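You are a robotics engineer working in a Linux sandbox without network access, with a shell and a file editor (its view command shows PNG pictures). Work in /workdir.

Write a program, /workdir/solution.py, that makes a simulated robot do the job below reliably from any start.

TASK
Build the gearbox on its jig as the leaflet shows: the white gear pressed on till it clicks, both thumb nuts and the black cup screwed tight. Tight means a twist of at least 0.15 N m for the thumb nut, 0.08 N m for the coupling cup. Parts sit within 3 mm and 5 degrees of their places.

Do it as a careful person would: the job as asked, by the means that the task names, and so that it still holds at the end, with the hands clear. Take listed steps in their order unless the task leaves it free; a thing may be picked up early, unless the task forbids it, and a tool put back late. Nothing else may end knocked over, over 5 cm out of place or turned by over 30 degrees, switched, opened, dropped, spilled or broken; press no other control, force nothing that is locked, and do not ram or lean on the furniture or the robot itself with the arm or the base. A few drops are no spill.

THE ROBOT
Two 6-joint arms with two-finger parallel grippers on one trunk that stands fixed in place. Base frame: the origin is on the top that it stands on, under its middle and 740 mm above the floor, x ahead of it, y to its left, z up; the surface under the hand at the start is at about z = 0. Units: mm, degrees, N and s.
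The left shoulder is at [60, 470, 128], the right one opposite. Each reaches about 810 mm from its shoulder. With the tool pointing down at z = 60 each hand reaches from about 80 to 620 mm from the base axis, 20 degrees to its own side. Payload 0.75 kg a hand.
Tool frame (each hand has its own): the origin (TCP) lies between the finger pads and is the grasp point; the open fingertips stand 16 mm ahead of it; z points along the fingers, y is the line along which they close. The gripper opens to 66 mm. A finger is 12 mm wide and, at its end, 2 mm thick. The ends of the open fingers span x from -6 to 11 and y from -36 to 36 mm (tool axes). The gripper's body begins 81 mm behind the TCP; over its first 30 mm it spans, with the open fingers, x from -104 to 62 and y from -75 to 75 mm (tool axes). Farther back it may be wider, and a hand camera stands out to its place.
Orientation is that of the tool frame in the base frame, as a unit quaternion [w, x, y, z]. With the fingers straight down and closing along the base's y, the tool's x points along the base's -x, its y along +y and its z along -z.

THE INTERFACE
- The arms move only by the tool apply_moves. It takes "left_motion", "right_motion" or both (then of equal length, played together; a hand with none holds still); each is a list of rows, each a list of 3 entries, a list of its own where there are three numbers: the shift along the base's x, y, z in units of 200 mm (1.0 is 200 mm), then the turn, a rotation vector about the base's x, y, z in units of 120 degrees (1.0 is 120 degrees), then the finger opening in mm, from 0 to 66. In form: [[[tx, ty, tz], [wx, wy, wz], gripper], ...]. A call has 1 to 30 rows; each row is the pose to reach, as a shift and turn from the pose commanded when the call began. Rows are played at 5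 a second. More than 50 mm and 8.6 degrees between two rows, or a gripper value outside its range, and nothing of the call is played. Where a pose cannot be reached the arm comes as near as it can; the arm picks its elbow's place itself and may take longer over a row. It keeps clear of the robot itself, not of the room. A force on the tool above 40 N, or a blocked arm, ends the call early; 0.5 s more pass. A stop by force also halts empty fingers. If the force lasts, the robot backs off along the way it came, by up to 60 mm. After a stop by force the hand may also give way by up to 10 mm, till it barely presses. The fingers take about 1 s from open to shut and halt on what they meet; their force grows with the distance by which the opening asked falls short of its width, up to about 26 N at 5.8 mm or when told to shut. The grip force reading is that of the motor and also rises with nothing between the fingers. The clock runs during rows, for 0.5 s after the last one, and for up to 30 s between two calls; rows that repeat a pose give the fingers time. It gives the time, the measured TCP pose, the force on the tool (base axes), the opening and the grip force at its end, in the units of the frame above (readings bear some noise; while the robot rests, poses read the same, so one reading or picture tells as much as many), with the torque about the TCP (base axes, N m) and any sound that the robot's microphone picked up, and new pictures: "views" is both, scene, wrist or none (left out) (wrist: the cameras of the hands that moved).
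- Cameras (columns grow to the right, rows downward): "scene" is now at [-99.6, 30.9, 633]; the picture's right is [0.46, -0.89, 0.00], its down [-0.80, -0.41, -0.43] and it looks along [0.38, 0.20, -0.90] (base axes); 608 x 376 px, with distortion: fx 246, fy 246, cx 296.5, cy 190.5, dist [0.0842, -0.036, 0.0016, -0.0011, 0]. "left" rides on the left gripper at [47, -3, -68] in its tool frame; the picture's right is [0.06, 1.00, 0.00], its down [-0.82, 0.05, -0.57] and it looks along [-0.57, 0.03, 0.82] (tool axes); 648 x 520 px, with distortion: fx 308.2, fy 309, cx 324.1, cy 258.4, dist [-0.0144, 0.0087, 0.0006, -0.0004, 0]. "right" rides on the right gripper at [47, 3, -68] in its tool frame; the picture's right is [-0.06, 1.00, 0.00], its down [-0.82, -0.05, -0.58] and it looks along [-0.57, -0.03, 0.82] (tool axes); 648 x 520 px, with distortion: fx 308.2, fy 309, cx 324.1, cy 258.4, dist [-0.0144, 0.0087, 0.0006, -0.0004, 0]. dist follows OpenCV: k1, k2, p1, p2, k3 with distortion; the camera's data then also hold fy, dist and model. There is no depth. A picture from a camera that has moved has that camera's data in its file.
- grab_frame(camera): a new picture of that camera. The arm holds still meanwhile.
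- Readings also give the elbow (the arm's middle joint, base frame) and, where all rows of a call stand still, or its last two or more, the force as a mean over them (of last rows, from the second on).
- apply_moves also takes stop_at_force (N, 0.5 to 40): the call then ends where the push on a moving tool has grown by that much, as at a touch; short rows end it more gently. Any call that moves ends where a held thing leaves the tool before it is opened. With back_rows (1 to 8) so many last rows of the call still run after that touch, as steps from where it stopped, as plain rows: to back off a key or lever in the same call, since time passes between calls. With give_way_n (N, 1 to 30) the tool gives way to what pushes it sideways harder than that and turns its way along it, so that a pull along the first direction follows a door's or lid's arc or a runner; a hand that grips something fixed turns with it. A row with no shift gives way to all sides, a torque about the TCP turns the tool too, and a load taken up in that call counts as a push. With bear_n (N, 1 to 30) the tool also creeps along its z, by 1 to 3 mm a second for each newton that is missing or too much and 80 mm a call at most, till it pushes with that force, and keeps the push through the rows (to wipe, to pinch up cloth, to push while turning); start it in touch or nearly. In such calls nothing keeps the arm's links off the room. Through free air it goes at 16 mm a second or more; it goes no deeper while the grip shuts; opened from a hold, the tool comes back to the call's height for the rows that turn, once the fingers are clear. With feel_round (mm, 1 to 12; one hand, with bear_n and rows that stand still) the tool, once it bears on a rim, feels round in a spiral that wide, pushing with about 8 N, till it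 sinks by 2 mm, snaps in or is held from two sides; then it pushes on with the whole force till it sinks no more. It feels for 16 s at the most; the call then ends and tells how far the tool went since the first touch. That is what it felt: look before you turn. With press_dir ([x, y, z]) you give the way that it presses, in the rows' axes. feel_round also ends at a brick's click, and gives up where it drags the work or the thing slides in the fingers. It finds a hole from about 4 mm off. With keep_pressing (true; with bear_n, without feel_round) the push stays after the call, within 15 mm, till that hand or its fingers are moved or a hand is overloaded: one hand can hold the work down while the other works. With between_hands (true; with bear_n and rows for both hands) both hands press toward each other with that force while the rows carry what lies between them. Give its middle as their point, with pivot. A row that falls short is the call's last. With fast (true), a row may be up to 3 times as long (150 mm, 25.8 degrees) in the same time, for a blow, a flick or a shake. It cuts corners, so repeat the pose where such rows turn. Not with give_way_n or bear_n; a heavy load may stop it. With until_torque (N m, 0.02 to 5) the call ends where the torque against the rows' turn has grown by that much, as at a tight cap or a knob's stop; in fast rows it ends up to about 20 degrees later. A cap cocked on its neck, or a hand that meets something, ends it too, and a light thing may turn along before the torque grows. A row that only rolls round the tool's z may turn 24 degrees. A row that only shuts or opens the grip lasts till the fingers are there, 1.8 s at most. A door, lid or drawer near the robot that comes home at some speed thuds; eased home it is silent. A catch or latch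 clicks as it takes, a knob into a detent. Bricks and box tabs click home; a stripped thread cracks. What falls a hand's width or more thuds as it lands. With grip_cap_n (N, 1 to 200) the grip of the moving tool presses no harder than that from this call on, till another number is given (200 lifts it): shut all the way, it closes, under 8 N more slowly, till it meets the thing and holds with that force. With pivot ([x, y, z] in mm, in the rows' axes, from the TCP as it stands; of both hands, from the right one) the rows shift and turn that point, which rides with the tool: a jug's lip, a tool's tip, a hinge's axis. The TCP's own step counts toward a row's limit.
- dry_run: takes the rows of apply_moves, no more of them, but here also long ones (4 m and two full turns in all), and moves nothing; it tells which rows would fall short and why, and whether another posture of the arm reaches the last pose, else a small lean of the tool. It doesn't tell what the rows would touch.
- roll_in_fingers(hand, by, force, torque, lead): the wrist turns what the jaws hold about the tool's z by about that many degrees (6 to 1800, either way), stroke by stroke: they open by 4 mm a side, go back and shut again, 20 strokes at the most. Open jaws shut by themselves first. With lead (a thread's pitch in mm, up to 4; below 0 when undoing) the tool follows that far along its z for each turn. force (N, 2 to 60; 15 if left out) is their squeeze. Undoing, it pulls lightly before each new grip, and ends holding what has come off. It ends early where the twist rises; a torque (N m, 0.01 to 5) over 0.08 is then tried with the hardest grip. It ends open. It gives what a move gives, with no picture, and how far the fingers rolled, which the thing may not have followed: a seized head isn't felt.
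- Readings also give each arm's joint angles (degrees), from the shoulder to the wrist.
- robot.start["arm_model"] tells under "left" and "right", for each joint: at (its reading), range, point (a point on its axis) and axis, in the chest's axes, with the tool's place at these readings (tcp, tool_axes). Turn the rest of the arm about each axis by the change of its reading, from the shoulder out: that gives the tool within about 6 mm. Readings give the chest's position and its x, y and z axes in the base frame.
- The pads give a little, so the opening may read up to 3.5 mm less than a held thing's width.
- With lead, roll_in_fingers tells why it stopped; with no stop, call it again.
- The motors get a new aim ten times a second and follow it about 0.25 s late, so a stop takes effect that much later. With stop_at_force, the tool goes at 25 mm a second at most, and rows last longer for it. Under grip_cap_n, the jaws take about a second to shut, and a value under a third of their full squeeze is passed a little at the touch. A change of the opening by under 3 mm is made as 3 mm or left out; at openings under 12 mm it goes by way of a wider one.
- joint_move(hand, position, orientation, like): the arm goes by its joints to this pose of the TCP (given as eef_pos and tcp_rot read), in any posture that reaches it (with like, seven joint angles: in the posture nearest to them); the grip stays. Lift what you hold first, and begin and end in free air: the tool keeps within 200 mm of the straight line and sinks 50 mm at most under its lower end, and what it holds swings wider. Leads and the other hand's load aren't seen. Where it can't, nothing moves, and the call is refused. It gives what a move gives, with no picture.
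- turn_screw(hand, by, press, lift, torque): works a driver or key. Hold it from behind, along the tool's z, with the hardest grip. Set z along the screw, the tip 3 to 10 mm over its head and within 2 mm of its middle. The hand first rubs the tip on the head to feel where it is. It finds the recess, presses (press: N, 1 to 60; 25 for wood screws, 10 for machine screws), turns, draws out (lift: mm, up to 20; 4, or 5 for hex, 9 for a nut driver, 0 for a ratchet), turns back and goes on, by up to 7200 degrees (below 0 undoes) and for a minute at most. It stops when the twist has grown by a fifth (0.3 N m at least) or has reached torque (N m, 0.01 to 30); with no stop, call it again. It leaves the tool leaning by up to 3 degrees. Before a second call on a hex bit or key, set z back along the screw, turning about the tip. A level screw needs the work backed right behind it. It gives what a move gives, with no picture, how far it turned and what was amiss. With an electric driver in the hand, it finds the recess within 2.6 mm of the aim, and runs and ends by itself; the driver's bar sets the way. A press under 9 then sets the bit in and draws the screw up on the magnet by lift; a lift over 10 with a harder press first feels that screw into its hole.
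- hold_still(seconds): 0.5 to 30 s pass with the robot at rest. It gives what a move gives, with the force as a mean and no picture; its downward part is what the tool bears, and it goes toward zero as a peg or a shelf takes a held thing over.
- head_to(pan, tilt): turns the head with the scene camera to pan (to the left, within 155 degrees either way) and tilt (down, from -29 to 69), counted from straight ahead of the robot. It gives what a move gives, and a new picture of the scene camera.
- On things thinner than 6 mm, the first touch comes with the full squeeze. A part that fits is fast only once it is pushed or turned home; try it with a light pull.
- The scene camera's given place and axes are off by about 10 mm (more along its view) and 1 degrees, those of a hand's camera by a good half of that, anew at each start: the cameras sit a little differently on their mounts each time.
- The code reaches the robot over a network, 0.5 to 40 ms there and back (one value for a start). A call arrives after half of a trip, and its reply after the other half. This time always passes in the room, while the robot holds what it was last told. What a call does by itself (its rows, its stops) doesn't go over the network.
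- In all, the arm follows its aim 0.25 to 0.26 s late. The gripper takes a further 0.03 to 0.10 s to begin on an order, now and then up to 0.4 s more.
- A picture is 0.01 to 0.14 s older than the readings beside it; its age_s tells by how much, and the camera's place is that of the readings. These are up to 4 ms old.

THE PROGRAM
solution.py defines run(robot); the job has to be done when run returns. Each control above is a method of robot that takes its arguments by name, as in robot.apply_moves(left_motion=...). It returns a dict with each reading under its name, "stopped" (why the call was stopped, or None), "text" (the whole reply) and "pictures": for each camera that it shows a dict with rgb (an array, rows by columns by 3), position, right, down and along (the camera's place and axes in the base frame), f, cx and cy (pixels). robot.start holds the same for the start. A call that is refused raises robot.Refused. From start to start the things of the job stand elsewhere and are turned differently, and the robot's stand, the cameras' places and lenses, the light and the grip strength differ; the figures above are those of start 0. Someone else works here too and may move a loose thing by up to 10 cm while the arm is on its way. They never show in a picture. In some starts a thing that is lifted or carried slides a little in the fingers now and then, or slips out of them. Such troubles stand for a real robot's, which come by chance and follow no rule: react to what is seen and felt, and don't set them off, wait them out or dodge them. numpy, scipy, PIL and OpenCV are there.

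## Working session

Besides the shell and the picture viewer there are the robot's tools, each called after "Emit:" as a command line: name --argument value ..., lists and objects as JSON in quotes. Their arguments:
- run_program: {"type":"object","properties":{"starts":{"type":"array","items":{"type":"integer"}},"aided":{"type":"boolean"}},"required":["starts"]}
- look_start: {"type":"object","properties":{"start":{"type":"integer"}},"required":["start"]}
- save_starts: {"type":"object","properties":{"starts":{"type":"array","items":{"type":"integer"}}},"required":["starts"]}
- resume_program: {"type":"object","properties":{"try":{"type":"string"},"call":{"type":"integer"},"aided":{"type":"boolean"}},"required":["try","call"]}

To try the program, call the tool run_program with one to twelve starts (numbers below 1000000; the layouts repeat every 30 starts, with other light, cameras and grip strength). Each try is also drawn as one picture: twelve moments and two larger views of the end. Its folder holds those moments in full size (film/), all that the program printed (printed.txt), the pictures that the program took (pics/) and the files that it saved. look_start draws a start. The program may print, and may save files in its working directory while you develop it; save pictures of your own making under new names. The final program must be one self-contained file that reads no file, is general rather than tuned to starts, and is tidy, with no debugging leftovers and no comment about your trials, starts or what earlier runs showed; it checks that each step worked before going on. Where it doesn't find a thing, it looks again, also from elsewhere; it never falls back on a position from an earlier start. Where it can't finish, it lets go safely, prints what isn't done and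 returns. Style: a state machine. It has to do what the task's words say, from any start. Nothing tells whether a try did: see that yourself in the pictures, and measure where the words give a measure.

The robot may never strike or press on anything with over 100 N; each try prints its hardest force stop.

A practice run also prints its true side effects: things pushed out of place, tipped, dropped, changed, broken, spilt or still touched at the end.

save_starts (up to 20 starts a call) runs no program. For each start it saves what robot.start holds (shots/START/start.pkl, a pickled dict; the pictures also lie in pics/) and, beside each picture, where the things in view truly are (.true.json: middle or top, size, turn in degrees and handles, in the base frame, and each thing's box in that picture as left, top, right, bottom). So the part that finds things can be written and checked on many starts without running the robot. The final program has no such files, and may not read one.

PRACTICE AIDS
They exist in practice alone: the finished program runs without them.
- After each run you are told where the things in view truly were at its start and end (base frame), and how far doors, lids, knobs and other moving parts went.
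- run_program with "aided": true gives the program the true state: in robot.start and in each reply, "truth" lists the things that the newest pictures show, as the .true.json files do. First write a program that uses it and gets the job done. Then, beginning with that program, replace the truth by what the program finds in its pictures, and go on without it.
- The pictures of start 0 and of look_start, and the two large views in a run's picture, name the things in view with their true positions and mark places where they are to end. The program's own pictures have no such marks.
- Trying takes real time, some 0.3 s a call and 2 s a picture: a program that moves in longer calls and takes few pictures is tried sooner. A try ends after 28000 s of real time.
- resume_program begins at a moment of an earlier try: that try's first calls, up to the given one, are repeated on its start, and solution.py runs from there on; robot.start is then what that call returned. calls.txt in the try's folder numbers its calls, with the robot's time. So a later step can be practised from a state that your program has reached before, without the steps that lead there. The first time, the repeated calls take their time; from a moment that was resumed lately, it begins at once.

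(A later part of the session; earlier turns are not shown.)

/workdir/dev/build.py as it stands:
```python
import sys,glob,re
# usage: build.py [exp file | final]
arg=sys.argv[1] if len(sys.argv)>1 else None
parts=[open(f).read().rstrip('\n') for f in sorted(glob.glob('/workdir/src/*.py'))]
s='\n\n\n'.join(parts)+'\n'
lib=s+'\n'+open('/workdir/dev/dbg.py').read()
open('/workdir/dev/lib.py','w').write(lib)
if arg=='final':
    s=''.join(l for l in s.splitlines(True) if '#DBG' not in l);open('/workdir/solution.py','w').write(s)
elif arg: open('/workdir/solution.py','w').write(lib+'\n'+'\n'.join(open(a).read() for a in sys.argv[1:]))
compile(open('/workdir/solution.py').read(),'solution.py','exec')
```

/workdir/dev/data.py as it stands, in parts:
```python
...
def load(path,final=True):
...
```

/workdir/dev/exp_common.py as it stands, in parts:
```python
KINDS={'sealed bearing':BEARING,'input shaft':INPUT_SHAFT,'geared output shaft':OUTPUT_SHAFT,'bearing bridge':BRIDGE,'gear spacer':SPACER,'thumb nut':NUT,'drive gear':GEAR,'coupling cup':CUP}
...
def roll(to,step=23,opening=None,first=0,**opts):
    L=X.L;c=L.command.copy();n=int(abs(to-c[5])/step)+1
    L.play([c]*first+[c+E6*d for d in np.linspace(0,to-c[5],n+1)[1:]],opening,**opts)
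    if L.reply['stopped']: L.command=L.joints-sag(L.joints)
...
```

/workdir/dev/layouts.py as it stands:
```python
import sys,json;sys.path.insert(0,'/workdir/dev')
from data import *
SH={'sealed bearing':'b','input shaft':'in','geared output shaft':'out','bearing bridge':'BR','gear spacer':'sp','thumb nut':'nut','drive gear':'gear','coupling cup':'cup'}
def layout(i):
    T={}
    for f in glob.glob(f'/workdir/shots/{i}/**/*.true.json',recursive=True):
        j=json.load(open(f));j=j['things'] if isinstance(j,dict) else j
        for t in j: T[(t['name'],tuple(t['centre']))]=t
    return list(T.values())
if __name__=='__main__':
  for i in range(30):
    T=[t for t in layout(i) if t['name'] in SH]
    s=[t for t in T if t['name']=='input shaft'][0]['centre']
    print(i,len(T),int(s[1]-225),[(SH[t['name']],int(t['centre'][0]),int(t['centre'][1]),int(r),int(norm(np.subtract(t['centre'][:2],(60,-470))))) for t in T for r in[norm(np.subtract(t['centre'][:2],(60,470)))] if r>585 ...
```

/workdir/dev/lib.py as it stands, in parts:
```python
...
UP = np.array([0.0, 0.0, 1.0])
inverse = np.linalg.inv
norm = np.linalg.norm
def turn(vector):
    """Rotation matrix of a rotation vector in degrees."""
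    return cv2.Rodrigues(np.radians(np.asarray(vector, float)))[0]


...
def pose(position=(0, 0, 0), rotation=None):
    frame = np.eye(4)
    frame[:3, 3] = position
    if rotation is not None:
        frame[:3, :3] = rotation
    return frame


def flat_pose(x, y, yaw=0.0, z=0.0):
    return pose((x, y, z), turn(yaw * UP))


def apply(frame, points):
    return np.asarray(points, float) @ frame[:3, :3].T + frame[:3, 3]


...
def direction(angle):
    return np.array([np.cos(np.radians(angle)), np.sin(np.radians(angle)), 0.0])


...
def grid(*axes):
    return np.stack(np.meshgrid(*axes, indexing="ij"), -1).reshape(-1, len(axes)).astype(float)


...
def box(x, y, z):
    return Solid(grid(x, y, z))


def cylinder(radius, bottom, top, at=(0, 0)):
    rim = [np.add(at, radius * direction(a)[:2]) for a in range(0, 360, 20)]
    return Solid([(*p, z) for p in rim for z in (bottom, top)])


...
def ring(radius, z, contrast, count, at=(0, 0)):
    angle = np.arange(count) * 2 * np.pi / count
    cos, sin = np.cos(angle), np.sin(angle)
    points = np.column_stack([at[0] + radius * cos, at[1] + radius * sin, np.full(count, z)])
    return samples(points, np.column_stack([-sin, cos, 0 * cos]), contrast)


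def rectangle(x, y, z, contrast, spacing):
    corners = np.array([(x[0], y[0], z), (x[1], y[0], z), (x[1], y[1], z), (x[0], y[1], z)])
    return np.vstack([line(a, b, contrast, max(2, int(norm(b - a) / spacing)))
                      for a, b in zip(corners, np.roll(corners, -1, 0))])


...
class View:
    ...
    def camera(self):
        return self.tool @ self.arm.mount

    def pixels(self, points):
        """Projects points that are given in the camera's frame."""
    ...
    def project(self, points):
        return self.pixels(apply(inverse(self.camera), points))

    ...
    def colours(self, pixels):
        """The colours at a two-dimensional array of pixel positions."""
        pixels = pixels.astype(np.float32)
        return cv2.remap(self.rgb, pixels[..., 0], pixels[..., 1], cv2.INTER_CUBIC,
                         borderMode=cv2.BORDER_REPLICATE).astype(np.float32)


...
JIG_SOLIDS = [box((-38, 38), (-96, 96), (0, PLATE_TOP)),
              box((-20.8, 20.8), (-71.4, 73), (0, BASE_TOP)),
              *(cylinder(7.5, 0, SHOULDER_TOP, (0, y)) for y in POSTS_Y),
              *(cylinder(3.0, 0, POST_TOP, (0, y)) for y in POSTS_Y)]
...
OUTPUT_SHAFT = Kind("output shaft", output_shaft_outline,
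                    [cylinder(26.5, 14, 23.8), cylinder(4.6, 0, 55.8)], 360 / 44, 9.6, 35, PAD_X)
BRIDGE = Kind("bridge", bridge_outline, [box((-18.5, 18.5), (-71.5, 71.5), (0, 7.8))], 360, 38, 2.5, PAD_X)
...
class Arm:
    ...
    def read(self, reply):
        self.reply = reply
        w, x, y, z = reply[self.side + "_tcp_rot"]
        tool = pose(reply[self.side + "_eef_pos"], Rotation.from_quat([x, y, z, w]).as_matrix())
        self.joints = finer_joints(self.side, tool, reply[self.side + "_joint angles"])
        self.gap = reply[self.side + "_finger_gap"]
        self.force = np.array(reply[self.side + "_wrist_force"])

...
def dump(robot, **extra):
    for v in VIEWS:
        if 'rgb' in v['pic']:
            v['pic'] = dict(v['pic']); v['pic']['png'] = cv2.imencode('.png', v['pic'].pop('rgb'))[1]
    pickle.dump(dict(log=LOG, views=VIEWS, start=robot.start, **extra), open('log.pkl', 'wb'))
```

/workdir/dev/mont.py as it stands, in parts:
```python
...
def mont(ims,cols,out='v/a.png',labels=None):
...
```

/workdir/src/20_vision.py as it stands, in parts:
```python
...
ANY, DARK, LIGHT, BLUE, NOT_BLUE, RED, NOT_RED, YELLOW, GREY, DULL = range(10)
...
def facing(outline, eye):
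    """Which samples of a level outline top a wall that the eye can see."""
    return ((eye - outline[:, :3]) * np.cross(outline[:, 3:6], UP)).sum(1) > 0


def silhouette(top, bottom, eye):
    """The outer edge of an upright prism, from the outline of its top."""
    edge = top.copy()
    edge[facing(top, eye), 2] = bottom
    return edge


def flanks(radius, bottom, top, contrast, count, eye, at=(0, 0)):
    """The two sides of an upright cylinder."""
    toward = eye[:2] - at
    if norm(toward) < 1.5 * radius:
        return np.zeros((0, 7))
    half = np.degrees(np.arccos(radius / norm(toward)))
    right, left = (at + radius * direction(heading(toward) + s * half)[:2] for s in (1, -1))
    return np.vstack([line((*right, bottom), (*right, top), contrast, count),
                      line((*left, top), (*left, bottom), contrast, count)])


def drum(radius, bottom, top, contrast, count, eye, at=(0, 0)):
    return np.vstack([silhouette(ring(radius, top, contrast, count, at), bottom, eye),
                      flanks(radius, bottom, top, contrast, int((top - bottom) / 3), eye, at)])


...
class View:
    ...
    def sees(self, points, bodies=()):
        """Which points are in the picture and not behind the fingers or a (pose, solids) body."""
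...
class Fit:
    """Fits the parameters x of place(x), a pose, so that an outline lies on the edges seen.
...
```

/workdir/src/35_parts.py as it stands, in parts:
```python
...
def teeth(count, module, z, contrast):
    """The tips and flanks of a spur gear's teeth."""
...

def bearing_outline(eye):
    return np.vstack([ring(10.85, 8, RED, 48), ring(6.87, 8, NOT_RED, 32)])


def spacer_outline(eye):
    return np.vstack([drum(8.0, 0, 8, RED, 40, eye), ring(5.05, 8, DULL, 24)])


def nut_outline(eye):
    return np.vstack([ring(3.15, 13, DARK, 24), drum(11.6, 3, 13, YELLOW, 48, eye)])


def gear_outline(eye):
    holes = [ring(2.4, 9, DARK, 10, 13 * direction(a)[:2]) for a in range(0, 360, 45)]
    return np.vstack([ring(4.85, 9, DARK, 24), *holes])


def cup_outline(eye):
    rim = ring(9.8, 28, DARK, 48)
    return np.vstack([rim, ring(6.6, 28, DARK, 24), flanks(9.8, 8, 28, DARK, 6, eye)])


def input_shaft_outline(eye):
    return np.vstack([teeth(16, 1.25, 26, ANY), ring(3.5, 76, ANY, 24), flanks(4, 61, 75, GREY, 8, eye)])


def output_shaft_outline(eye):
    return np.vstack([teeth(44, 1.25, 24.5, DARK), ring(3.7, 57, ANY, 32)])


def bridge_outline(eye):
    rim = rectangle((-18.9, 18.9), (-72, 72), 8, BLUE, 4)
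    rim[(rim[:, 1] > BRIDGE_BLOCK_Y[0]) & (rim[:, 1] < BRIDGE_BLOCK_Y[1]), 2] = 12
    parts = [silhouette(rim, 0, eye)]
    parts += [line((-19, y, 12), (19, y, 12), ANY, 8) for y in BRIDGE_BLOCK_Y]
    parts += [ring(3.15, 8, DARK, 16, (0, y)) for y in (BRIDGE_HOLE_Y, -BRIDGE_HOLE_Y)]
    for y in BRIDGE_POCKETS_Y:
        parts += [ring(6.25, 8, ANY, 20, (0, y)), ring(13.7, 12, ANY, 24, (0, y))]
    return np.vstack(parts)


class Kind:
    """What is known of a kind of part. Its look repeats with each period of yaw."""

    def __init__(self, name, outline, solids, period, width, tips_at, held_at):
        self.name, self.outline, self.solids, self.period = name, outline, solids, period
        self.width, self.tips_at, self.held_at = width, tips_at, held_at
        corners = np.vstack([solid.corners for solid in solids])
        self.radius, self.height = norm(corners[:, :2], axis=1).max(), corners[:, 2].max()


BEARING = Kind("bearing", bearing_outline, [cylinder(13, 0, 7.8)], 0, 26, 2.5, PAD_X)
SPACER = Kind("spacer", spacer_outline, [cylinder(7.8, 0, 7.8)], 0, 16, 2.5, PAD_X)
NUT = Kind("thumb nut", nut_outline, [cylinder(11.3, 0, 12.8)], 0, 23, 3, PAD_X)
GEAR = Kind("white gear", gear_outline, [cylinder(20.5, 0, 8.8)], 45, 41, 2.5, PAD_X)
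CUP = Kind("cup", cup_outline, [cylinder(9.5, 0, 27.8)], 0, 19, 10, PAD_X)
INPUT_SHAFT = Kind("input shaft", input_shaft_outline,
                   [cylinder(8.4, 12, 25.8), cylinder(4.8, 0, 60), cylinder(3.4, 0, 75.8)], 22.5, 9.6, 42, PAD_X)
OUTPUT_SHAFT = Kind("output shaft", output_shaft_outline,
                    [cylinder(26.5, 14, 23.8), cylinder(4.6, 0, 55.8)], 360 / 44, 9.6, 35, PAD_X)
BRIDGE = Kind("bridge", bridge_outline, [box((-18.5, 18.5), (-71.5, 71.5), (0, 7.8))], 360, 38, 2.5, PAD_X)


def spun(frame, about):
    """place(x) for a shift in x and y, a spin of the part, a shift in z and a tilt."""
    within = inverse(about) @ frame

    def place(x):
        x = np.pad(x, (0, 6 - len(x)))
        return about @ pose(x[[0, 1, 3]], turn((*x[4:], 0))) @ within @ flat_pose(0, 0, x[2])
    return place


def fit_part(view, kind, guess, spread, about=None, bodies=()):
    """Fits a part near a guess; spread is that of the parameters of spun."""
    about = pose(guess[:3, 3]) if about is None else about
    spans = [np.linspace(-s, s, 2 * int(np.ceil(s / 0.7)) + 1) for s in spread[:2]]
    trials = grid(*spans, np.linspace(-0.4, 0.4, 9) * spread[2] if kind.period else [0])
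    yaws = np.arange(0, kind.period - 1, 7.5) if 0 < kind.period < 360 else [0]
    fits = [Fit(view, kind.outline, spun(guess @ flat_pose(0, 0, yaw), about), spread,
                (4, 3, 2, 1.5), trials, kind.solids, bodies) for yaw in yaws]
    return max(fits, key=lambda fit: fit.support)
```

View /workdir/v/a.png

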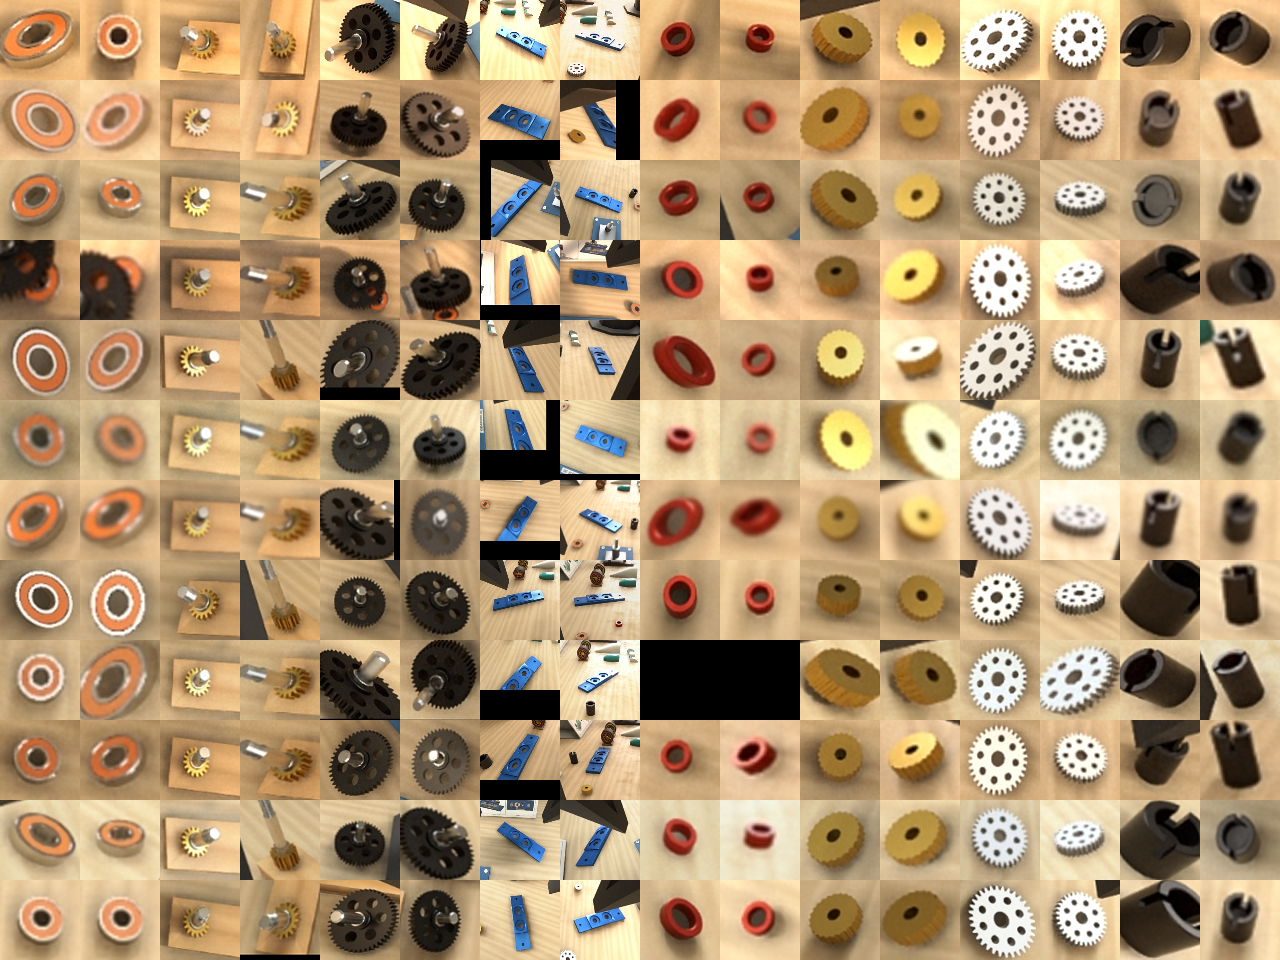

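```bash
cd /workdir && cat > dev/crowd.py <<'E'
import sys;sys.path.insert(0,'dev')
from layouts import *
def pts(t):
    k=KINDS[t['name']];P=flat_pose(*t['centre'][:2],t['yaw']+90)
    if k is BRIDGE: return apply(P,rectangle((-19,19),(-72,72),0,0,2)[:,:3])[:,:2]
    return apply(P,ring(k.radius+(2 if k is OUTPUT_SHAFT else 0),0,0,40)[:,:3])[:,:2]
for i in range(30):
    T=[t for t in layout(i) if t['name'] in SH];s=[t for t in T if t['name']=='input shaft'][0]['centre']
    O=[(SH[t['name']],pts(t)) for t in T]+[('jig',rectangle((-38,38),(-96,96),0,0,2)[:,:2]+(s[0]-75,s[1]-225))]
    out=[]
    for a in range(len(O)):
        for b in range(a):
            g=norm(O[a][1][:,None]-O[b][1],axis=2).min()
            if g<22: out.append(f'{O[a][0]}-{O[b][0]} {g:.0f}')
    print(i,out)
print(set(t['name'] for i in range(30) for t in layout(i)))
E
python dev/crowd.py; python - <<'E'
import sys;sys.path.insert(0,'/workdir/dev')
from layouts import *
for i in (0,2,8):
    print(i,[(t['name'],t['centre'],t['size'],t['yaw']) for t in layout(i) if t['name'] not in SH or 'shaft' in t['name']])
E
```

```text
0 []
1 []
2 ['cup-b 21', 'jig-out 0']
3 []
4 []
5 []
6 []
7 ['jig-sp 4']
8 ['out-b 1']
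9 []
10 ['jig-out 1']
11 []
12 []
13 ['jig-b 14']
14 []
15 ['jig-b 19', 'jig-out 22']
16 ['jig-out 12']
17 []
18 []
19 ['jig-out 1']
20 ['jig-sp 17']
21 []
22 []
23 []
24 []
25 []
26 []
27 []
28 ['jig-gear 19']
29 []
{'engine cowl', 'geared output shaft', 'input shaft', 'left side pod', 'front aerofoil', 'coupling cup', 'drive gear', 'thumb nut', 'gearbox leaflet', 'car leaflet', 'gear spacer', 'red-ringed slick tyre', 'sealed bearing', 'yellow-ringed slick tyre', 'bearing bridge'}
0 [('input shaft', [410.0, 445.0, 43.0], [19.0, 19.0, 76.0], -90.0), ('geared output shaft', [194.0, 297.0, 29.0], [54.0, 54.0, 57.0], -163.0), ('yellow-ringed slick tyre', [425.0, -306.0, 24.0], [42.0, 42.0, 20.0], -90.0), ('car leaflet', [626.0, -470.0, 133.0], [420.0, 193.0, 265.0], -90.0), ('engine cowl', [335.0, -310.0, 18.0], [29.0, 101.0, 35.0], -90.0), ('red-ringed slick tyre', [425.0, -230.0, 24.0], [42.0, 42.0, 26.0], -90.0)]
2 [('input shaft', [410.0, 345.0, 43.0], [19.0, 19.0, 76.0], -90.0), ('geared output shaft', [395.0, 35.0, 26.0], [54.0, 54.0, 57.0], 112.0), ('left side pod', [321.0, -325.0, 12.0], [26.0, 57.0, 23.0], -90.0), ('red-ringed slick tyre', [425.0, -330.0, 24.0], [42.0, 42.0, 26.0], -90.0), ('gearbox leaflet', [619.0, 120.0, 133.0], [420.0, 193.0, 265.0], -90.0), ('front aerofoil', [239.0, -365.0, 8.0], [105.0, 29.0, 15.0], -90.0)]
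8 [('input shaft', [410.0, 445.0, 43.0], [19.0, 19.0, 76.0], -90.0), ('geared output shaft', [475.0, 517.0, 29.0], [54.0, 54.0, 57.0], 173.0), ('yellow-ringed slick tyre', [425.0, -306.0, 24.0], [42.0, 42.0, 20.0], -90.0), ('car leaflet', [626.0, -470.0, 133.0], [420.0, 193.0, 265.0], -90.0), ('engine cowl', [335.0, -310.0, 18.0], [29.0, 101.0, 35.0], -90.0), ('red-ringed slick tyre', [425.0, -230.0, 24.0], [42.0, 42.0, 26.0], -90.0)]
```

```bash
cd /workdir && cat > dev/ortho.py <<'E'
import sys;sys.path.insert(0,'dev')
from data import *
import warnings;warnings.simplefilter('ignore')
S=[2,4,5,8,9,11,12,13,15,16,21,28]
xs,ys=np.arange(0,620,2.),np.arange(-320,700,2.)
def fmask(v):
    m=np.zeros(v.rgb.shape[:2],np.uint8);m[3:-3,3:-3]=1
    for s in v.fingers:
        c=apply(inverse(v.arm.mount),s.corners);c=np.vstack([a+(b-a)*t for a in c for b in c for t in np.linspace(0,1,8)]);c=c[c[:,2]>12]
        cv2.fillConvexPoly(m,cv2.convexHull(v.pixels(c).astype(np.int32)),0)
    return cv2.erode(m,np.ones((7,7)))
def ortho(V,z):
    P=grid(xs,ys,[z]);L=[]
    for v in V:
        px=v.project(P).reshape(len(xs),len(ys),2).astype(np.float32);c=v.colours(px)
        ok=cv2.remap(fmask(v),px[...,0],px[...,1],cv2.INTER_NEAREST)>0
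        ok&=(norm(P-v.camera[:3,3],axis=1)<560).reshape(ok.shape)
        c[~ok]=np.nan;L.append(c)
    return np.nan_to_num(np.nanmedian(L,0))
if __name__=='__main__':
    ims=[]
    for s in (2,9,13,15,16,21):
        d=load(f'007_start{s}');t=time.time();o=ortho([v for v in d['V'] if v.tag in('survey','jig')],8);print(time.time()-t)
        ims.append(cv2.resize(o[::-1,::-1,::-1].astype(np.uint8),None,fx=1.4,fy=1.4))
    mont(ims,2)
E
python dev/ortho.py
```

```text
0.918987512588501
0.6669235229492188
0.7053637504577637
0.7722148895263672
0.6437406539916992
0.6133761405944824
```

View /workdir/v/a.png

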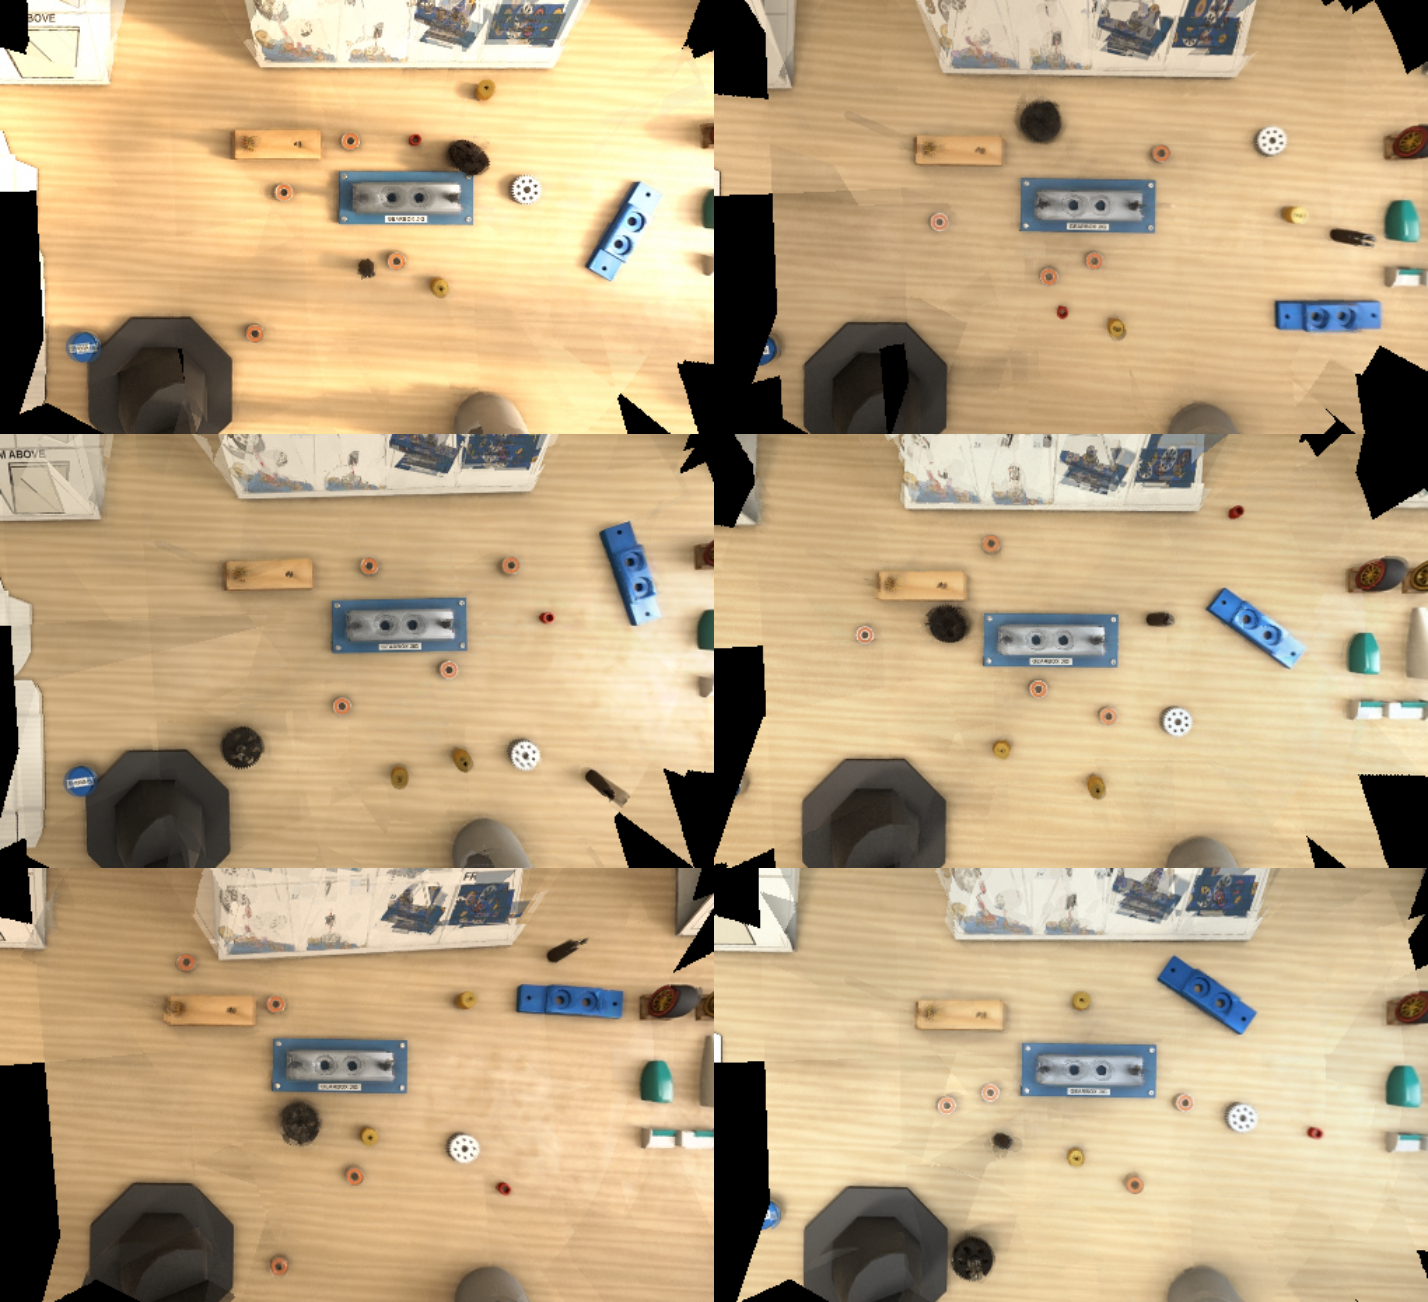

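```bash
cd /workdir && cat > dev/seedtest.py <<'E'
import sys;sys.path.insert(0,'dev')
from ortho import *
SEED={'sealed bearing':((1,-1,0),11,7),'gear spacer':((1,-1.3,0),8,5),'thumb nut':((-1,2,-1),11,7),'drive gear':((-.6,0,1),20,8),'coupling cup':((-1,0,0),10,14),'geared output shaft':((-1,0,0),27,21),'bearing bridge':((-.5,-.5,1),22,8),'input shaft':((-.5,1.3,-1),10,27)}
for s in S:
    d=load(f'007_start{s}');V=[v for v in d['V'] if v.tag in('survey','jig')];out=[]
    T={(t['name'],tuple(t['centre'])):t for v in V for t in v.truth}.values()
    for n,(w,r,z) in SEED.items():
        o=ortho(V,z);ok=o.sum(2)>0;m=np.log(o.clip(0)+12)@np.float32(w);m[~ok]=np.median(m[ok])
        b=cv2.GaussianBlur(m,(0,0),r/4)
        ring_=np.sort([np.roll(b,np.round(direction(a)[:2]*r).astype(int),(0,1)) for a in range(0,360,30)],0)
        sc=b-ring_[7];pk=np.argwhere((sc==cv2.dilate(sc,np.ones((r|1,r|1))))&(sc>.02));pk=pk[np.argsort(-sc[pk[:,0],pk[:,1]])]
        P=np.c_[xs[pk[:,0]],ys[pk[:,1]]];res=[]
        for t in T:
            if t['name']==n:
                e=norm(P-apply(d['W'],t['centre'])[:2],axis=1);i=e.argmin();res.append(f'{i}/{sc[tuple(pk[i])]:.2f}/{e[i]:.0f}')
        out.append(n.split()[-1][:3]+' '+' '.join(res))
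    print(s,' | '.join(out))
E
python dev/seedtest.py
```

```text
2 bea 14/0.12/6 26/0.10/4 18/0.11/3 13/0.13/6 | spa 0/0.74/1 | nut 1/0.32/1 2/0.30/2 | gea 28/0.12/12 | cup 0/1.13/1 | sha 0/1.21/12 | bri 5/0.32/25 | sha 5/0.24/7
4 bea 13/0.11/1 10/0.11/5 6/0.14/5 9/0.12/4 | spa 0/0.90/2 | nut 3/0.33/1 4/0.32/2 | gea 15/0.19/8 | cup 1/0.98/1 | sha 0/1.26/2 | bri 2/0.72/1 | sha 8/0.16/5
5 bea 7/0.13/5 5/0.15/5 17/0.08/5 9/0.12/7 | spa 0/0.75/2 | nut 6/0.36/3 7/0.32/1 | gea 8/0.26/4 | cup 0/1.12/3 | sha 0/1.26/8 | bri 2/0.72/3 | sha 8/0.19/7
8 bea 4/0.20/3 19/0.10/6 9/0.15/1 28/0.08/8 | spa 0/0.79/2 | nut 4/0.34/2 8/0.21/2 | gea 12/0.24/8 | cup 0/1.26/6 | sha 1/1.16/3 | bri 2/0.63/9 | sha 8/0.17/5
9 bea 8/0.12/6 7/0.13/6 17/0.07/5 6/0.13/5 | spa 0/0.82/4 | nut 5/0.29/4 4/0.32/1 | gea 6/0.26/7 | cup 0/1.12/12 | sha 0/1.17/2 | bri 2/0.64/9 | sha 5/0.20/4
11 bea 5/0.15/1 4/0.15/5 13/0.09/5 7/0.12/8 | spa 0/0.83/2 | nut 7/0.23/4 3/0.36/3 | gea 5/0.28/1 | cup 0/1.13/8 | sha 0/1.22/4 | bri 0/0.94/47 | sha 5/0.23/3
12 bea 6/0.15/6 23/0.06/7 7/0.15/5 4/0.17/5 | spa 0/0.82/2 | nut 4/0.27/3 14/0.06/5 | gea 19/0.16/6 | cup 0/1.05/10 | sha 2/0.92/5 | bri 1/0.60/44 | sha 7/0.19/3
13 bea 12/0.10/6 5/0.13/6 4/0.13/4 6/0.12/6 | spa 0/1.11/4 | nut 3/0.32/1 2/0.33/3 | gea 9/0.25/7 | cup 2/1.12/8 | sha 2/1.04/10 | bri 2/0.53/14 | sha 6/0.25/7
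15 bea 19/0.07/6 9/0.12/4 8/0.12/3 10/0.12/5 | spa 0/1.31/5 | nut 4/0.32/2 5/0.32/1 | gea 10/0.22/4 | cup 0/1.24/9 | sha 0/1.28/5 | bri 1/0.50/32 | sha 9/0.21/6
16 bea 8/0.14/5 4/0.16/6 9/0.12/5 6/0.15/7 | spa 0/0.88/1 | nut 5/0.33/0 4/0.35/2 | gea 6/0.27/4 | cup 0/1.18/10 | sha 1/0.95/6 | bri 0/0.91/49 | sha 10/0.20/7
21 bea 4/0.16/4 15/0.07/6 14/0.07/7 10/0.10/1 | spa 0/0.94/4 | nut 3/0.33/2 4/0.32/2 | gea 16/0.17/4 | cup 0/0.97/2 | sha 0/1.21/5 | bri 0/0.93/46 | sha 5/0.23/7
28 bea 15/0.11/5 6/0.14/6 20/0.08/6 13/0.11/5 | spa 0/0.81/2 | nut 3/0.35/1 7/0.24/4 | gea 20/0.16/7 | cup 1/1.07/4 | sha 0/1.26/9 | bri 2/0.57/2 | sha 9/0.21/5
```

```bash
cd /workdir && cat > dev/seedtest.py <<'E'
import sys;sys.path.insert(0,'dev')
from ortho import *
SEED={'sealed bearing':((6,-6,0),8,[(9,14),(9,4)]),'gear spacer':((2,-2,0),5,[(5,14)]),'thumb nut':((-2,6,-4),11,[(7,18)]),'drive gear':((-2,0,5),9,[(8,26),(17,26),(8,0)]),'coupling cup':((-1.2,0,0),14,[(4,22)]),'geared output shaft':((-1.2,0,0),21,[(15,38)]),'input shaft':((-2,6,-4),27,[(7,17)])}
if not os.path.exists('/tmp/orth.pkl'):
    C={}
    for s in S:
        d=load(f'007_start{s}');V=[v for v in d['V'] if v.tag in('survey','jig')]
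        T={(t['name'],tuple(t['centre'])):t for v in V for t in v.truth}.values()
        C[s]=({z:ortho(V,z) for z in(5,8,9,11,14,21,27)},[(t['name'],apply(d['W'],t['centre'])) for t in T])
    pickle.dump(C,open('/tmp/orth.pkl','wb'))
C=pickle.load(open('/tmp/orth.pkl','rb'))
for s in S:
    out=[]
    for n,(w,z,pairs) in SEED.items():
        o=C[s][0][z];ok=o.sum(2)>0;m=np.log(o.clip(0)+12)@np.float32(w);m[~ok]=np.nan
        at=lambda a,r:cv2.warpAffine(m,np.float32([[1,0,r*np.cos(a)/2],[0,1,r*np.sin(a)/2]]),m.shape[::-1],borderMode=cv2.BORDER_REPLICATE)
        sc=np.mean([np.nan_to_num(np.tanh(at(a,i)-at(a,o))) for i,o in pairs for a in np.arange(16)*np.pi/8],0)
        pk=np.argwhere((sc==cv2.dilate(sc,np.ones((13,13))))&(sc>.1));pk=pk[np.argsort(-sc[pk[:,0],pk[:,1]])]
        P=np.c_[xs[pk[:,0]],ys[pk[:,1]]];res=[];used=[]
        for nm,c in C[s][1]:
            if nm==n:
                e=norm(P-c[:2],axis=1);i=e.argmin();res.append(f'{i}/{sc[tuple(pk[i])]*100:.0f}/{e[i]:.0f}');used.append(i)
        j=[i for i in range(len(pk)) if i not in used][0]
        out.append(n.split()[-1][:3]+' '+' '.join(res)+f' ({sc[tuple(pk[j])]*100:.0f})')
    print(s,' | '.join(out))
E
python dev/seedtest.py
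```

```text
2 bea 3/85/0 2/88/1 1/95/1 0/96/0 (47) | spa 0/89/1 (65) | nut 0/94/4 1/93/2 (57) | gea 0/96/2 (95) | cup 0/93/6 (92) | sha 0/92/11 (77) | sha 3/60/2 (89)
4 bea 3/71/1 2/84/1 1/86/1 0/89/1 (49) | spa 0/94/0 (62) | nut 1/94/3 2/92/5 (99) | gea 0/97/1 (77) | cup 0/85/6 (78) | sha 0/91/4 (81) | sha 7/51/3 (94)
5 bea 1/97/1 2/96/1 3/84/1 0/98/0 (44) | spa 0/90/0 (65) | nut 2/93/1 1/93/4 (99) | gea 0/99/2 (80) | cup 0/91/3 (87) | sha 0/93/10 (83) | sha 7/58/2 (96)
8 bea 3/68/1 1/97/0 2/77/2 0/98/0 (46) | spa 0/87/2 (65) | nut 1/93/4 2/83/3 (98) | gea 0/98/2 (80) | cup 0/93/4 (89) | sha 0/91/8 (85) | sha 7/56/2 (96)
9 bea 2/94/0 0/95/1 3/87/1 1/94/0 (49) | spa 0/90/1 (56) | nut 2/74/9 1/93/4 (98) | gea 0/99/2 (91) | cup 0/85/14 (84) | sha 1/92/6 (93) | sha 3/61/4 (94)
11 bea 3/76/2 2/85/3 1/86/2 0/96/1 (61) | spa 0/85/3 (80) | nut 4/67/4 1/94/2 (99) | gea 0/99/1 (85) | cup 0/89/1 (85) | sha 0/89/2 (86) | sha 3/64/3 (98)
12 bea 1/93/0 3/89/2 0/93/0 2/89/1 (51) | spa 0/90/2 (65) | nut 1/86/4 9/35/14 (98) | gea 0/91/0 (76) | cup 0/90/4 (87) | sha 2/80/4 (93) | sha 2/61/1 (97)
13 bea 3/90/0 0/97/0 2/94/2 1/97/1 (70) | spa 0/93/1 (68) | nut 0/93/2 1/90/2 (75) | gea 0/99/3 (94) | cup 4/84/13 (94) | sha 1/87/8 (89) | sha 3/70/3 (89)
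15 bea 1/92/1 3/80/2 2/89/2 0/96/1 (45) | spa 0/96/1 (63) | nut 2/94/3 1/94/3 (99) | gea 0/98/2 (87) | cup 0/90/1 (88) | sha 0/93/4 (92) | sha 3/64/2 (96)
16 bea 1/95/1 3/87/1 2/94/1 0/97/1 (48) | spa 0/89/1 (64) | nut 2/93/3 1/94/4 (97) | gea 0/99/2 (90) | cup 2/87/3 (89) | sha 2/82/7 (88) | sha 7/52/3 (97)
21 bea 0/84/1 2/79/1 1/81/1 3/79/1 (45) | spa 0/90/1 (67) | nut 1/93/3 2/91/4 (99) | gea 0/94/2 (86) | cup 0/88/4 (85) | sha 0/89/5 (87) | sha 2/68/3 (95)
28 bea 3/86/1 0/95/2 1/94/1 2/88/1 (48) | spa 0/89/1 (62) | nut 1/94/1 3/68/8 (99) | gea 0/98/1 (87) | cup 1/90/10 (93) | sha 0/93/9 (88) | sha 4/62/0 (95)
```

```bash
cd /workdir && mkdir -p old && cp -r src old/src_027 && python - <<'E'
import re
s=open('src/20_vision.py').read()
a=s.index('def silhouette');b=s.index('def flanks')
s=s[:a]+'''def either_side(outline, eye):
    """A level outline, run the other way round where the eye is under it."""
    outline = outline.copy()
    outline[outline[:, 2] > eye[2], 3:6] *= -1
    return outline


def silhouette(top, bottom, eye):
    """The outer edge of a prism's two ends, from the outline of its top."""
    wall, foot = facing(top, eye), top.copy()
    foot[:, 2] = bottom
    return either_side(np.vstack([top[wall != (eye[2] > top[:, 2])], foot[wall != (eye[2] < bottom)]]), eye)


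def end_face(top, bottom, eye):
    """The marks on whichever end is turned to the eye."""
    slant = 0.2 * norm(eye[:2])
    return either_side(np.vstack([top[eye[2] > top[:, 2] + slant], bottom[eye[2] < bottom[:, 2] - slant]]), eye)


def both_ends(top, bottom, eye):
    foot = top.copy()
    foot[:, 2] = bottom
    return end_face(top, foot, eye)


'''+s[b:]
open('src/20_vision.py','w').write(s)
s=open('src/35_parts.py').read()
a=s.index('def bearing_outline');b=s.index('def bridge_outline');c=s.index('class Kind')
s=s[:a]+'''def bearing_outline(eye):
    return both_ends(np.vstack([ring(10.85, 8, RED, 48), ring(6.87, 8, NOT_RED, 32)]), 0, eye)


def spacer_outline(eye):
    return np.vstack([drum(8.0, 0, 8, RED, 40, eye), both_ends(ring(5.05, 8, DULL, 24), 0, eye)])


def nut_outline(eye):
    neck = np.vstack([ring(3.15, 0, DARK, 16), ring(6, 0, ANY, 24)])
    return np.vstack([drum(11.6, 3, 13, YELLOW, 48, eye), end_face(ring(3.15, 13, DARK, 24), neck, eye)])


def gear_outline(eye):
    holes = [ring(2.4, 9, DARK, 10, 13 * direction(a)[:2]) for a in range(0, 360, 45)]
    return both_ends(np.vstack([ring(4.85, 9, DARK, 24), *holes]), 0, eye)


def cup_outline(eye):
    return np.vstack([drum(9.8, 0, 28, DARK, 48, eye), end_face(ring(6.6, 28, DARK, 24), ring(4.2, 0, DARK, 24), eye)])


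def input_shaft_outline(eye):
    parts = [both_ends(teeth(16, 1.25, 26, ANY), 12, eye), flanks(4, 61, 75, GREY, 8, eye),
             end_face(ring(3.5, 76, ANY, 24), ring(3.7, 0, ANY, 24), eye)]
    if norm(eye[:2]) > abs(eye[2]):
        parts += [flanks(11.1, 12, 26, ANY, 8, eye), flanks(4.8, 32, 60, ANY, 12, eye)]
    return np.vstack(parts)


def output_shaft_outline(eye):
    rim = both_ends(teeth(44, 1.25, 24.5, DARK), 14, eye) if norm(eye) < 230 else drum(27.8, 14, 24.5, DARK, 80, eye)
    return np.vstack([rim, end_face(ring(3.7, 57, ANY, 32), ring(3.7, 0, ANY, 32), eye),
                      flanks(4.8, 32, 56, ANY, 10, eye)])


'''+s[b:c]+'''class Kind:
    """What is known of a kind of part.

    The fingers close to its width, with their tips at the height tips_at, and lean against its
    axis by no more than slant when they fit it. Its look repeats with each period of spin.
    At the height middle, the first radius of each pair has more of its tint than the second.
    Besides upright, it can lie at the tilts in rests.
    """

    def __init__(self, name, outline, solids, width, tips_at, middle, tint, radii,
                 period=0, rests=(), slant=12):
        self.name, self.outline, self.solids, self.width, self.tips_at = name, outline, solids, width, tips_at
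        self.middle, self.tint, self.radii = middle, np.float32(tint), radii
        self.period, self.rests, self.slant = period, rests, slant
        self.corners = np.vstack([solid.corners for solid in solids])
        self.radius, self.height = norm(self.corners[:, :2], axis=1).max(), self.corners[:, 2].max()

    def resting(self, spot, yaw=0.0, tilt=0.0, floor=0.0):
        """Its pose when it lies on a floor with its middle over the spot."""
        rotation = turn(yaw * UP) @ turn((0, tilt, 0))
        foot = spot[:2] - self.middle * rotation[:2, 2]
        return pose((*foot, floor - (self.corners @ rotation[2]).min()), rotation)


BEARING = Kind("bearing", bearing_outline, [cylinder(13, 0, 7.8)],
               width=25.5, tips_at=2.5, middle=7, tint=(6, -6, 0), radii=[(9, 14), (9, 4)])
SPACER = Kind("spacer", spacer_outline, [cylinder(7.8, 0, 7.8)],
              width=15.5, tips_at=2.5, middle=5, tint=(2, -2, 0), radii=[(5, 14)], rests=[90])
NUT = Kind("thumb nut", nut_outline, [cylinder(11.3, 3.2, 12.8), cylinder(5.8, 0, 12)],
           width=23, tips_at=3, middle=10, tint=(-2, 6, -4), radii=[(7, 18)], rests=[180, 90])
GEAR = Kind("white gear", gear_outline, [cylinder(20.5, 0, 8.8)],
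            width=41, tips_at=2.5, middle=9, tint=(-2, 0, 5), radii=[(8, 26), (17, 26), (8, 0)], period=45)
CUP = Kind("cup", cup_outline, [cylinder(9.5, 0, 27.8)],
           width=19, tips_at=14, middle=14, tint=(-1.2, 0, 0), radii=[(4, 22)], rests=[90, 180])
INPUT_SHAFT = Kind("input shaft", input_shaft_outline,
                   [cylinder(9.5, 12.2, 25.8), cylinder(4.6, 0, 60), cylinder(3.4, 0, 75.8)],
                   width=9, tips_at=42, middle=24, tint=(-2, 6, -4), radii=[(7, 17)],
                   period=22.5, rests=[96], slant=60)
OUTPUT_SHAFT = Kind("output shaft", output_shaft_outline, [cylinder(26.5, 14.2, 23.8), cylinder(4.6, 0, 55.8)],
                    width=9, tips_at=35, middle=20, tint=(-1.2, 0, 0), radii=[(15, 38)],
                    period=360 / 44, rests=[33, 124], slant=35)
BRIDGE = Kind("bridge", bridge_outline, [box((-18.5, 18.5), (-71.5, 71.5), (0, 7.8))],
              width=38, tips_at=2.5, middle=8, tint=(-1, 0, 1), radii=[(12, 80)], period=360)


class Part:
    def __init__(self, kind, frame, support=1.0):
        self.kind, self.pose, self.support = kind, frame, support

    @property
    def spot(self):
        return apply(self.pose, self.kind.middle * UP)

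    @property
    def body(self):
        return self.pose, self.kind.solids


def spun(frame, about):
    """place(x) for a shift and a turn in the frame about, and a spin round the part's own axis."""
    within = inverse(about) @ frame
    return lambda x: about @ pose(x[:3], turn(x[3:6])) @ within @ flat_pose(0, 0, x[6])


def fit_part(view, kind, guess, shift, lean=(0.1, 0.1, 0.1), about=None, bodies=()):
    """Fits a part that may be shifted and turned by about so much from the guess."""
    about = pose(apply(guess, kind.middle * UP)) if about is None else about
    step = norm(view.camera[:3, 3] - about[:3, 3]) / 170
    spans = [np.linspace(-s, s, 2 * int(s / size + 0.5) + 1) if s > size / 2 else [0]
             for s, size in zip((*shift, *lean), (step, step, 7, 12, 12, 12 - kind.radius / 7))]
    toothed = 0 < kind.period < 360
    trials = grid(*spans, (-3, -1.5, 0, 1.5, 3) if toothed else [0])
    fits = [Fit(view, kind.outline, spun(guess @ flat_pose(0, 0, spin), about), [*shift, *lean, 10 if toothed else 0.1],
                (4, 3, 2, 1.5), trials, kind.solids, bodies)
            for spin in (np.arange(0, kind.period - 1, 7.5) if toothed else [0])]
    return max(fits, key=lambda fit: fit.support)
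'''
open('src/35_parts.py','w').write(s)
open('src/37_find.py','w').write('''# ---------------------------------------------------------------- finding the parts

def tint_map(kind, views, xs, ys):
    """The bench from above in a kind's tint: the median of all views that see each point."""
    points = grid(xs, ys, [kind.middle]).reshape(len(xs), len(ys), 3)
    few = points[2::5, 2::5]
    layers = []
    for view in views:
        seen = view.sees(few.reshape(-1, 3)).reshape(few.shape[:2]) & (norm(few - view.camera[:3, 3], axis=2) < 560)
        seen = cv2.resize(seen.astype(np.float32), (len(ys), len(xs))) > 0.99
        layers.append(np.ma.array(np.log(view.colours(view.project(points)) + 12) @ kind.tint, mask=~seen))
    return np.ma.median(np.ma.stack(layers), axis=0).filled(np.nan).astype(np.float32)


def likely_spots(kind, views, area):
    """The spots within an area whose tint looks most like this kind."""
    xs, ys = (np.arange(*span, 2.0) for span in area)
    tint = tint_map(kind, views, xs, ys)

    def beside(offset):
        return cv2.warpAffine(tint, pose(offset / 2)[:2, [0, 1, 3]], tint.shape[::-1], borderMode=cv2.BORDER_REPLICATE)
    score = np.mean([np.nan_to_num(np.tanh(beside(on * direction(a)) - beside(off * direction(a))))
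                     for on, off in kind.radii for a in np.arange(0, 360, 22.5)], axis=0)
    peaks = np.argwhere((score == cv2.dilate(score, np.ones((13, 13)))) & (score > 0.2))
    return [np.array([xs[i], ys[j], kind.middle]) for i, j in sorted(peaks, key=lambda p: -score[tuple(p)])[:12]]


def confirm(kind, guesses, views, bodies):
    """The part that best fits one of these poses, with its mean support in the nearest views."""
    spot = apply(guesses[0], kind.middle * UP)
    around = spot + grid((-8, 8), (-8, 8), [0])
    views = sorted((v for v in views if v.sees(around, bodies).all()), key=lambda v: norm(v.camera[:3, 3] - spot))[:4]
    lean = (0.1, 0.1, 10 if len(guesses) > 1 else 0.1)
    fits = [fit_part(view, kind, guess, (12, 12, 0.5), lean, bodies=bodies) for view in views[:2] for guess in guesses]
    best = max(fits, key=lambda fit: fit.support * min(fit.count, 40), default=None)
    if best is None:
        return Part(kind, guesses[0], 0.0)
    fits = [fit_part(view, kind, best.pose, (2.5, 2.5, 1), np.divide(lean, 2), bodies=bodies) for view in views]
    return Part(kind, best.pose, np.mean([fit.support * min(fit.count / 40, 1) for fit in fits]))
''')
E
python dev/build.py; cat > dev/findtest.py <<'E'
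import sys;sys.path.insert(0,'dev')
from data import *
for s in map(int,sys.argv[1:]):
    d=load(f'007_start{s}');V=[v for v in d['V'] if v.tag in('survey','jig')];out=[];t0=time.time()
    T={(t['name'],tuple(t['centre'])):t for v in V for t in v.truth}.values();B=[(d['jig'],JIG_SOLIDS)]
    for n,k in KINDS.items():
        if k is BRIDGE: continue
        good=[];bad=[]
        for sp in likely_spots(k,V,((0,620),(-320,700))):
            p=confirm(k,[k.resting(sp,floor=5*(k is INPUT_SHAFT))],V,B)
            e=min(norm((apply(d['W'],t['centre'])-p.spot)[:2]) for t in T if t['name']==n)
            if e<15:
                good.append(f'{p.support*100:.0f}/{e:.0f}')
                if k is OUTPUT_SHAFT: p=confirm(k,[k.resting(sp,y,33) for y in range(0,360,20)],V,B);good.append(f't{p.support*100:.0f}')
            else: bad.append(p.support)
        out.append(n.split()[-1][:3]+' '+' '.join(good)+f' ({max(bad)*100:.0f})')
    print(s,' | '.join(out),int(time.time()-t0),flush=True)
E
(python dev/findtest.py 2 4 5 8 9 11 > /tmp/a & python dev/findtest.py 12 13 15 16 21 28 > /tmp/b; wait; cat /tmp/a /tmp/b)
```

```text
2 bea 100/1 99/0 99/0 100/0 (38) | sha 92/1 (63) | sha 31/7 t76 (52) | spa 83/1 (44) | nut 97/1 99/1 (54) | gea 100/1 (47) | cup 96/1 (43) 19
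4 bea 100/1 100/1 100/1 100/0 (36) | sha 89/1 (48) | sha 77/2 t47 (43) | spa 63/1 (44) | nut 91/1 84/1 (50) | gea 100/0 (43) | cup 85/1 (41) 17
5 bea 100/0 100/1 100/1 100/1 (37) | sha 89/1 (54) | sha 30/14 t82 (47) | spa 67/1 (45) | nut 95/1 90/1 (54) | gea 100/1 (41) | cup 88/1 (41) 17
8 bea 100/0 100/1 92/1 74/1 (37) | sha 83/1 (49) | sha 73/2 t52 (47) | spa 72/1 (33) | nut 87/2 82/2 (47) | gea 95/0 (36) | cup 95/1 (42) 16
9 bea 100/1 100/0 100/0 100/1 (36) | sha 91/1 (57) | sha 76/1 t41 (47) | spa 64/1 (38) | nut 91/3 68/2 (48) | gea 100/0 (45) | cup 88/1 88/1 (38) 16
11 bea 100/1 96/1 92/3 95/0 (37) | sha 84/0 (42) | sha 63/1 t34 (35) | spa 67/1 (31) | nut 89/1 69/0 (44) | gea 99/1 (37) | cup 73/1 (34) 18
12 bea 100/1 95/0 100/1 99/2 (38) | sha 77/1 (40) | sha 73/1 t49 (33) | spa 60/1 (28) | nut 85/1 (40) | gea 91/1 (33) | cup 80/2 (36) 17
13 bea 100/0 98/1 100/1 100/1 (44) | sha 95/0 (62) | sha 78/1 t67 (43) | spa 90/3 (40) | nut 97/3 91/3 (58) | gea 100/1 (47) | cup 86/4 90/4 (46) 17
15 bea 100/1 100/1 100/0 100/0 (39) | sha 90/1 (61) | sha 38/9 t74 (51) | spa 75/1 (44) | nut 93/1 97/1 (60) | gea 100/1 (44) | cup 97/1 (43) 17
16 bea 100/1 100/2 100/1 100/1 (39) | sha 88/0 (57) | sha 64/1 t35 (46) | spa 85/2 (49) | nut 95/1 93/3 (49) | gea 100/1 (47) | cup 92/3 92/3 (44) 18
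21 bea 100/0 98/1 99/0 100/0 (35) | sha 89/0 (55) | sha 79/1 t49 (47) | spa 80/1 (35) | nut 95/1 84/1 (47) | gea 100/1 (42) | cup 94/0 (41) 16
28 bea 100/1 100/1 100/1 100/0 (37) | sha 88/1 (55) | sha 42/5 t81 (52) | spa 79/0 (35) | nut 94/1 71/1 (46) | gea 100/1 (47) | cup 90/1 (49) 17
```

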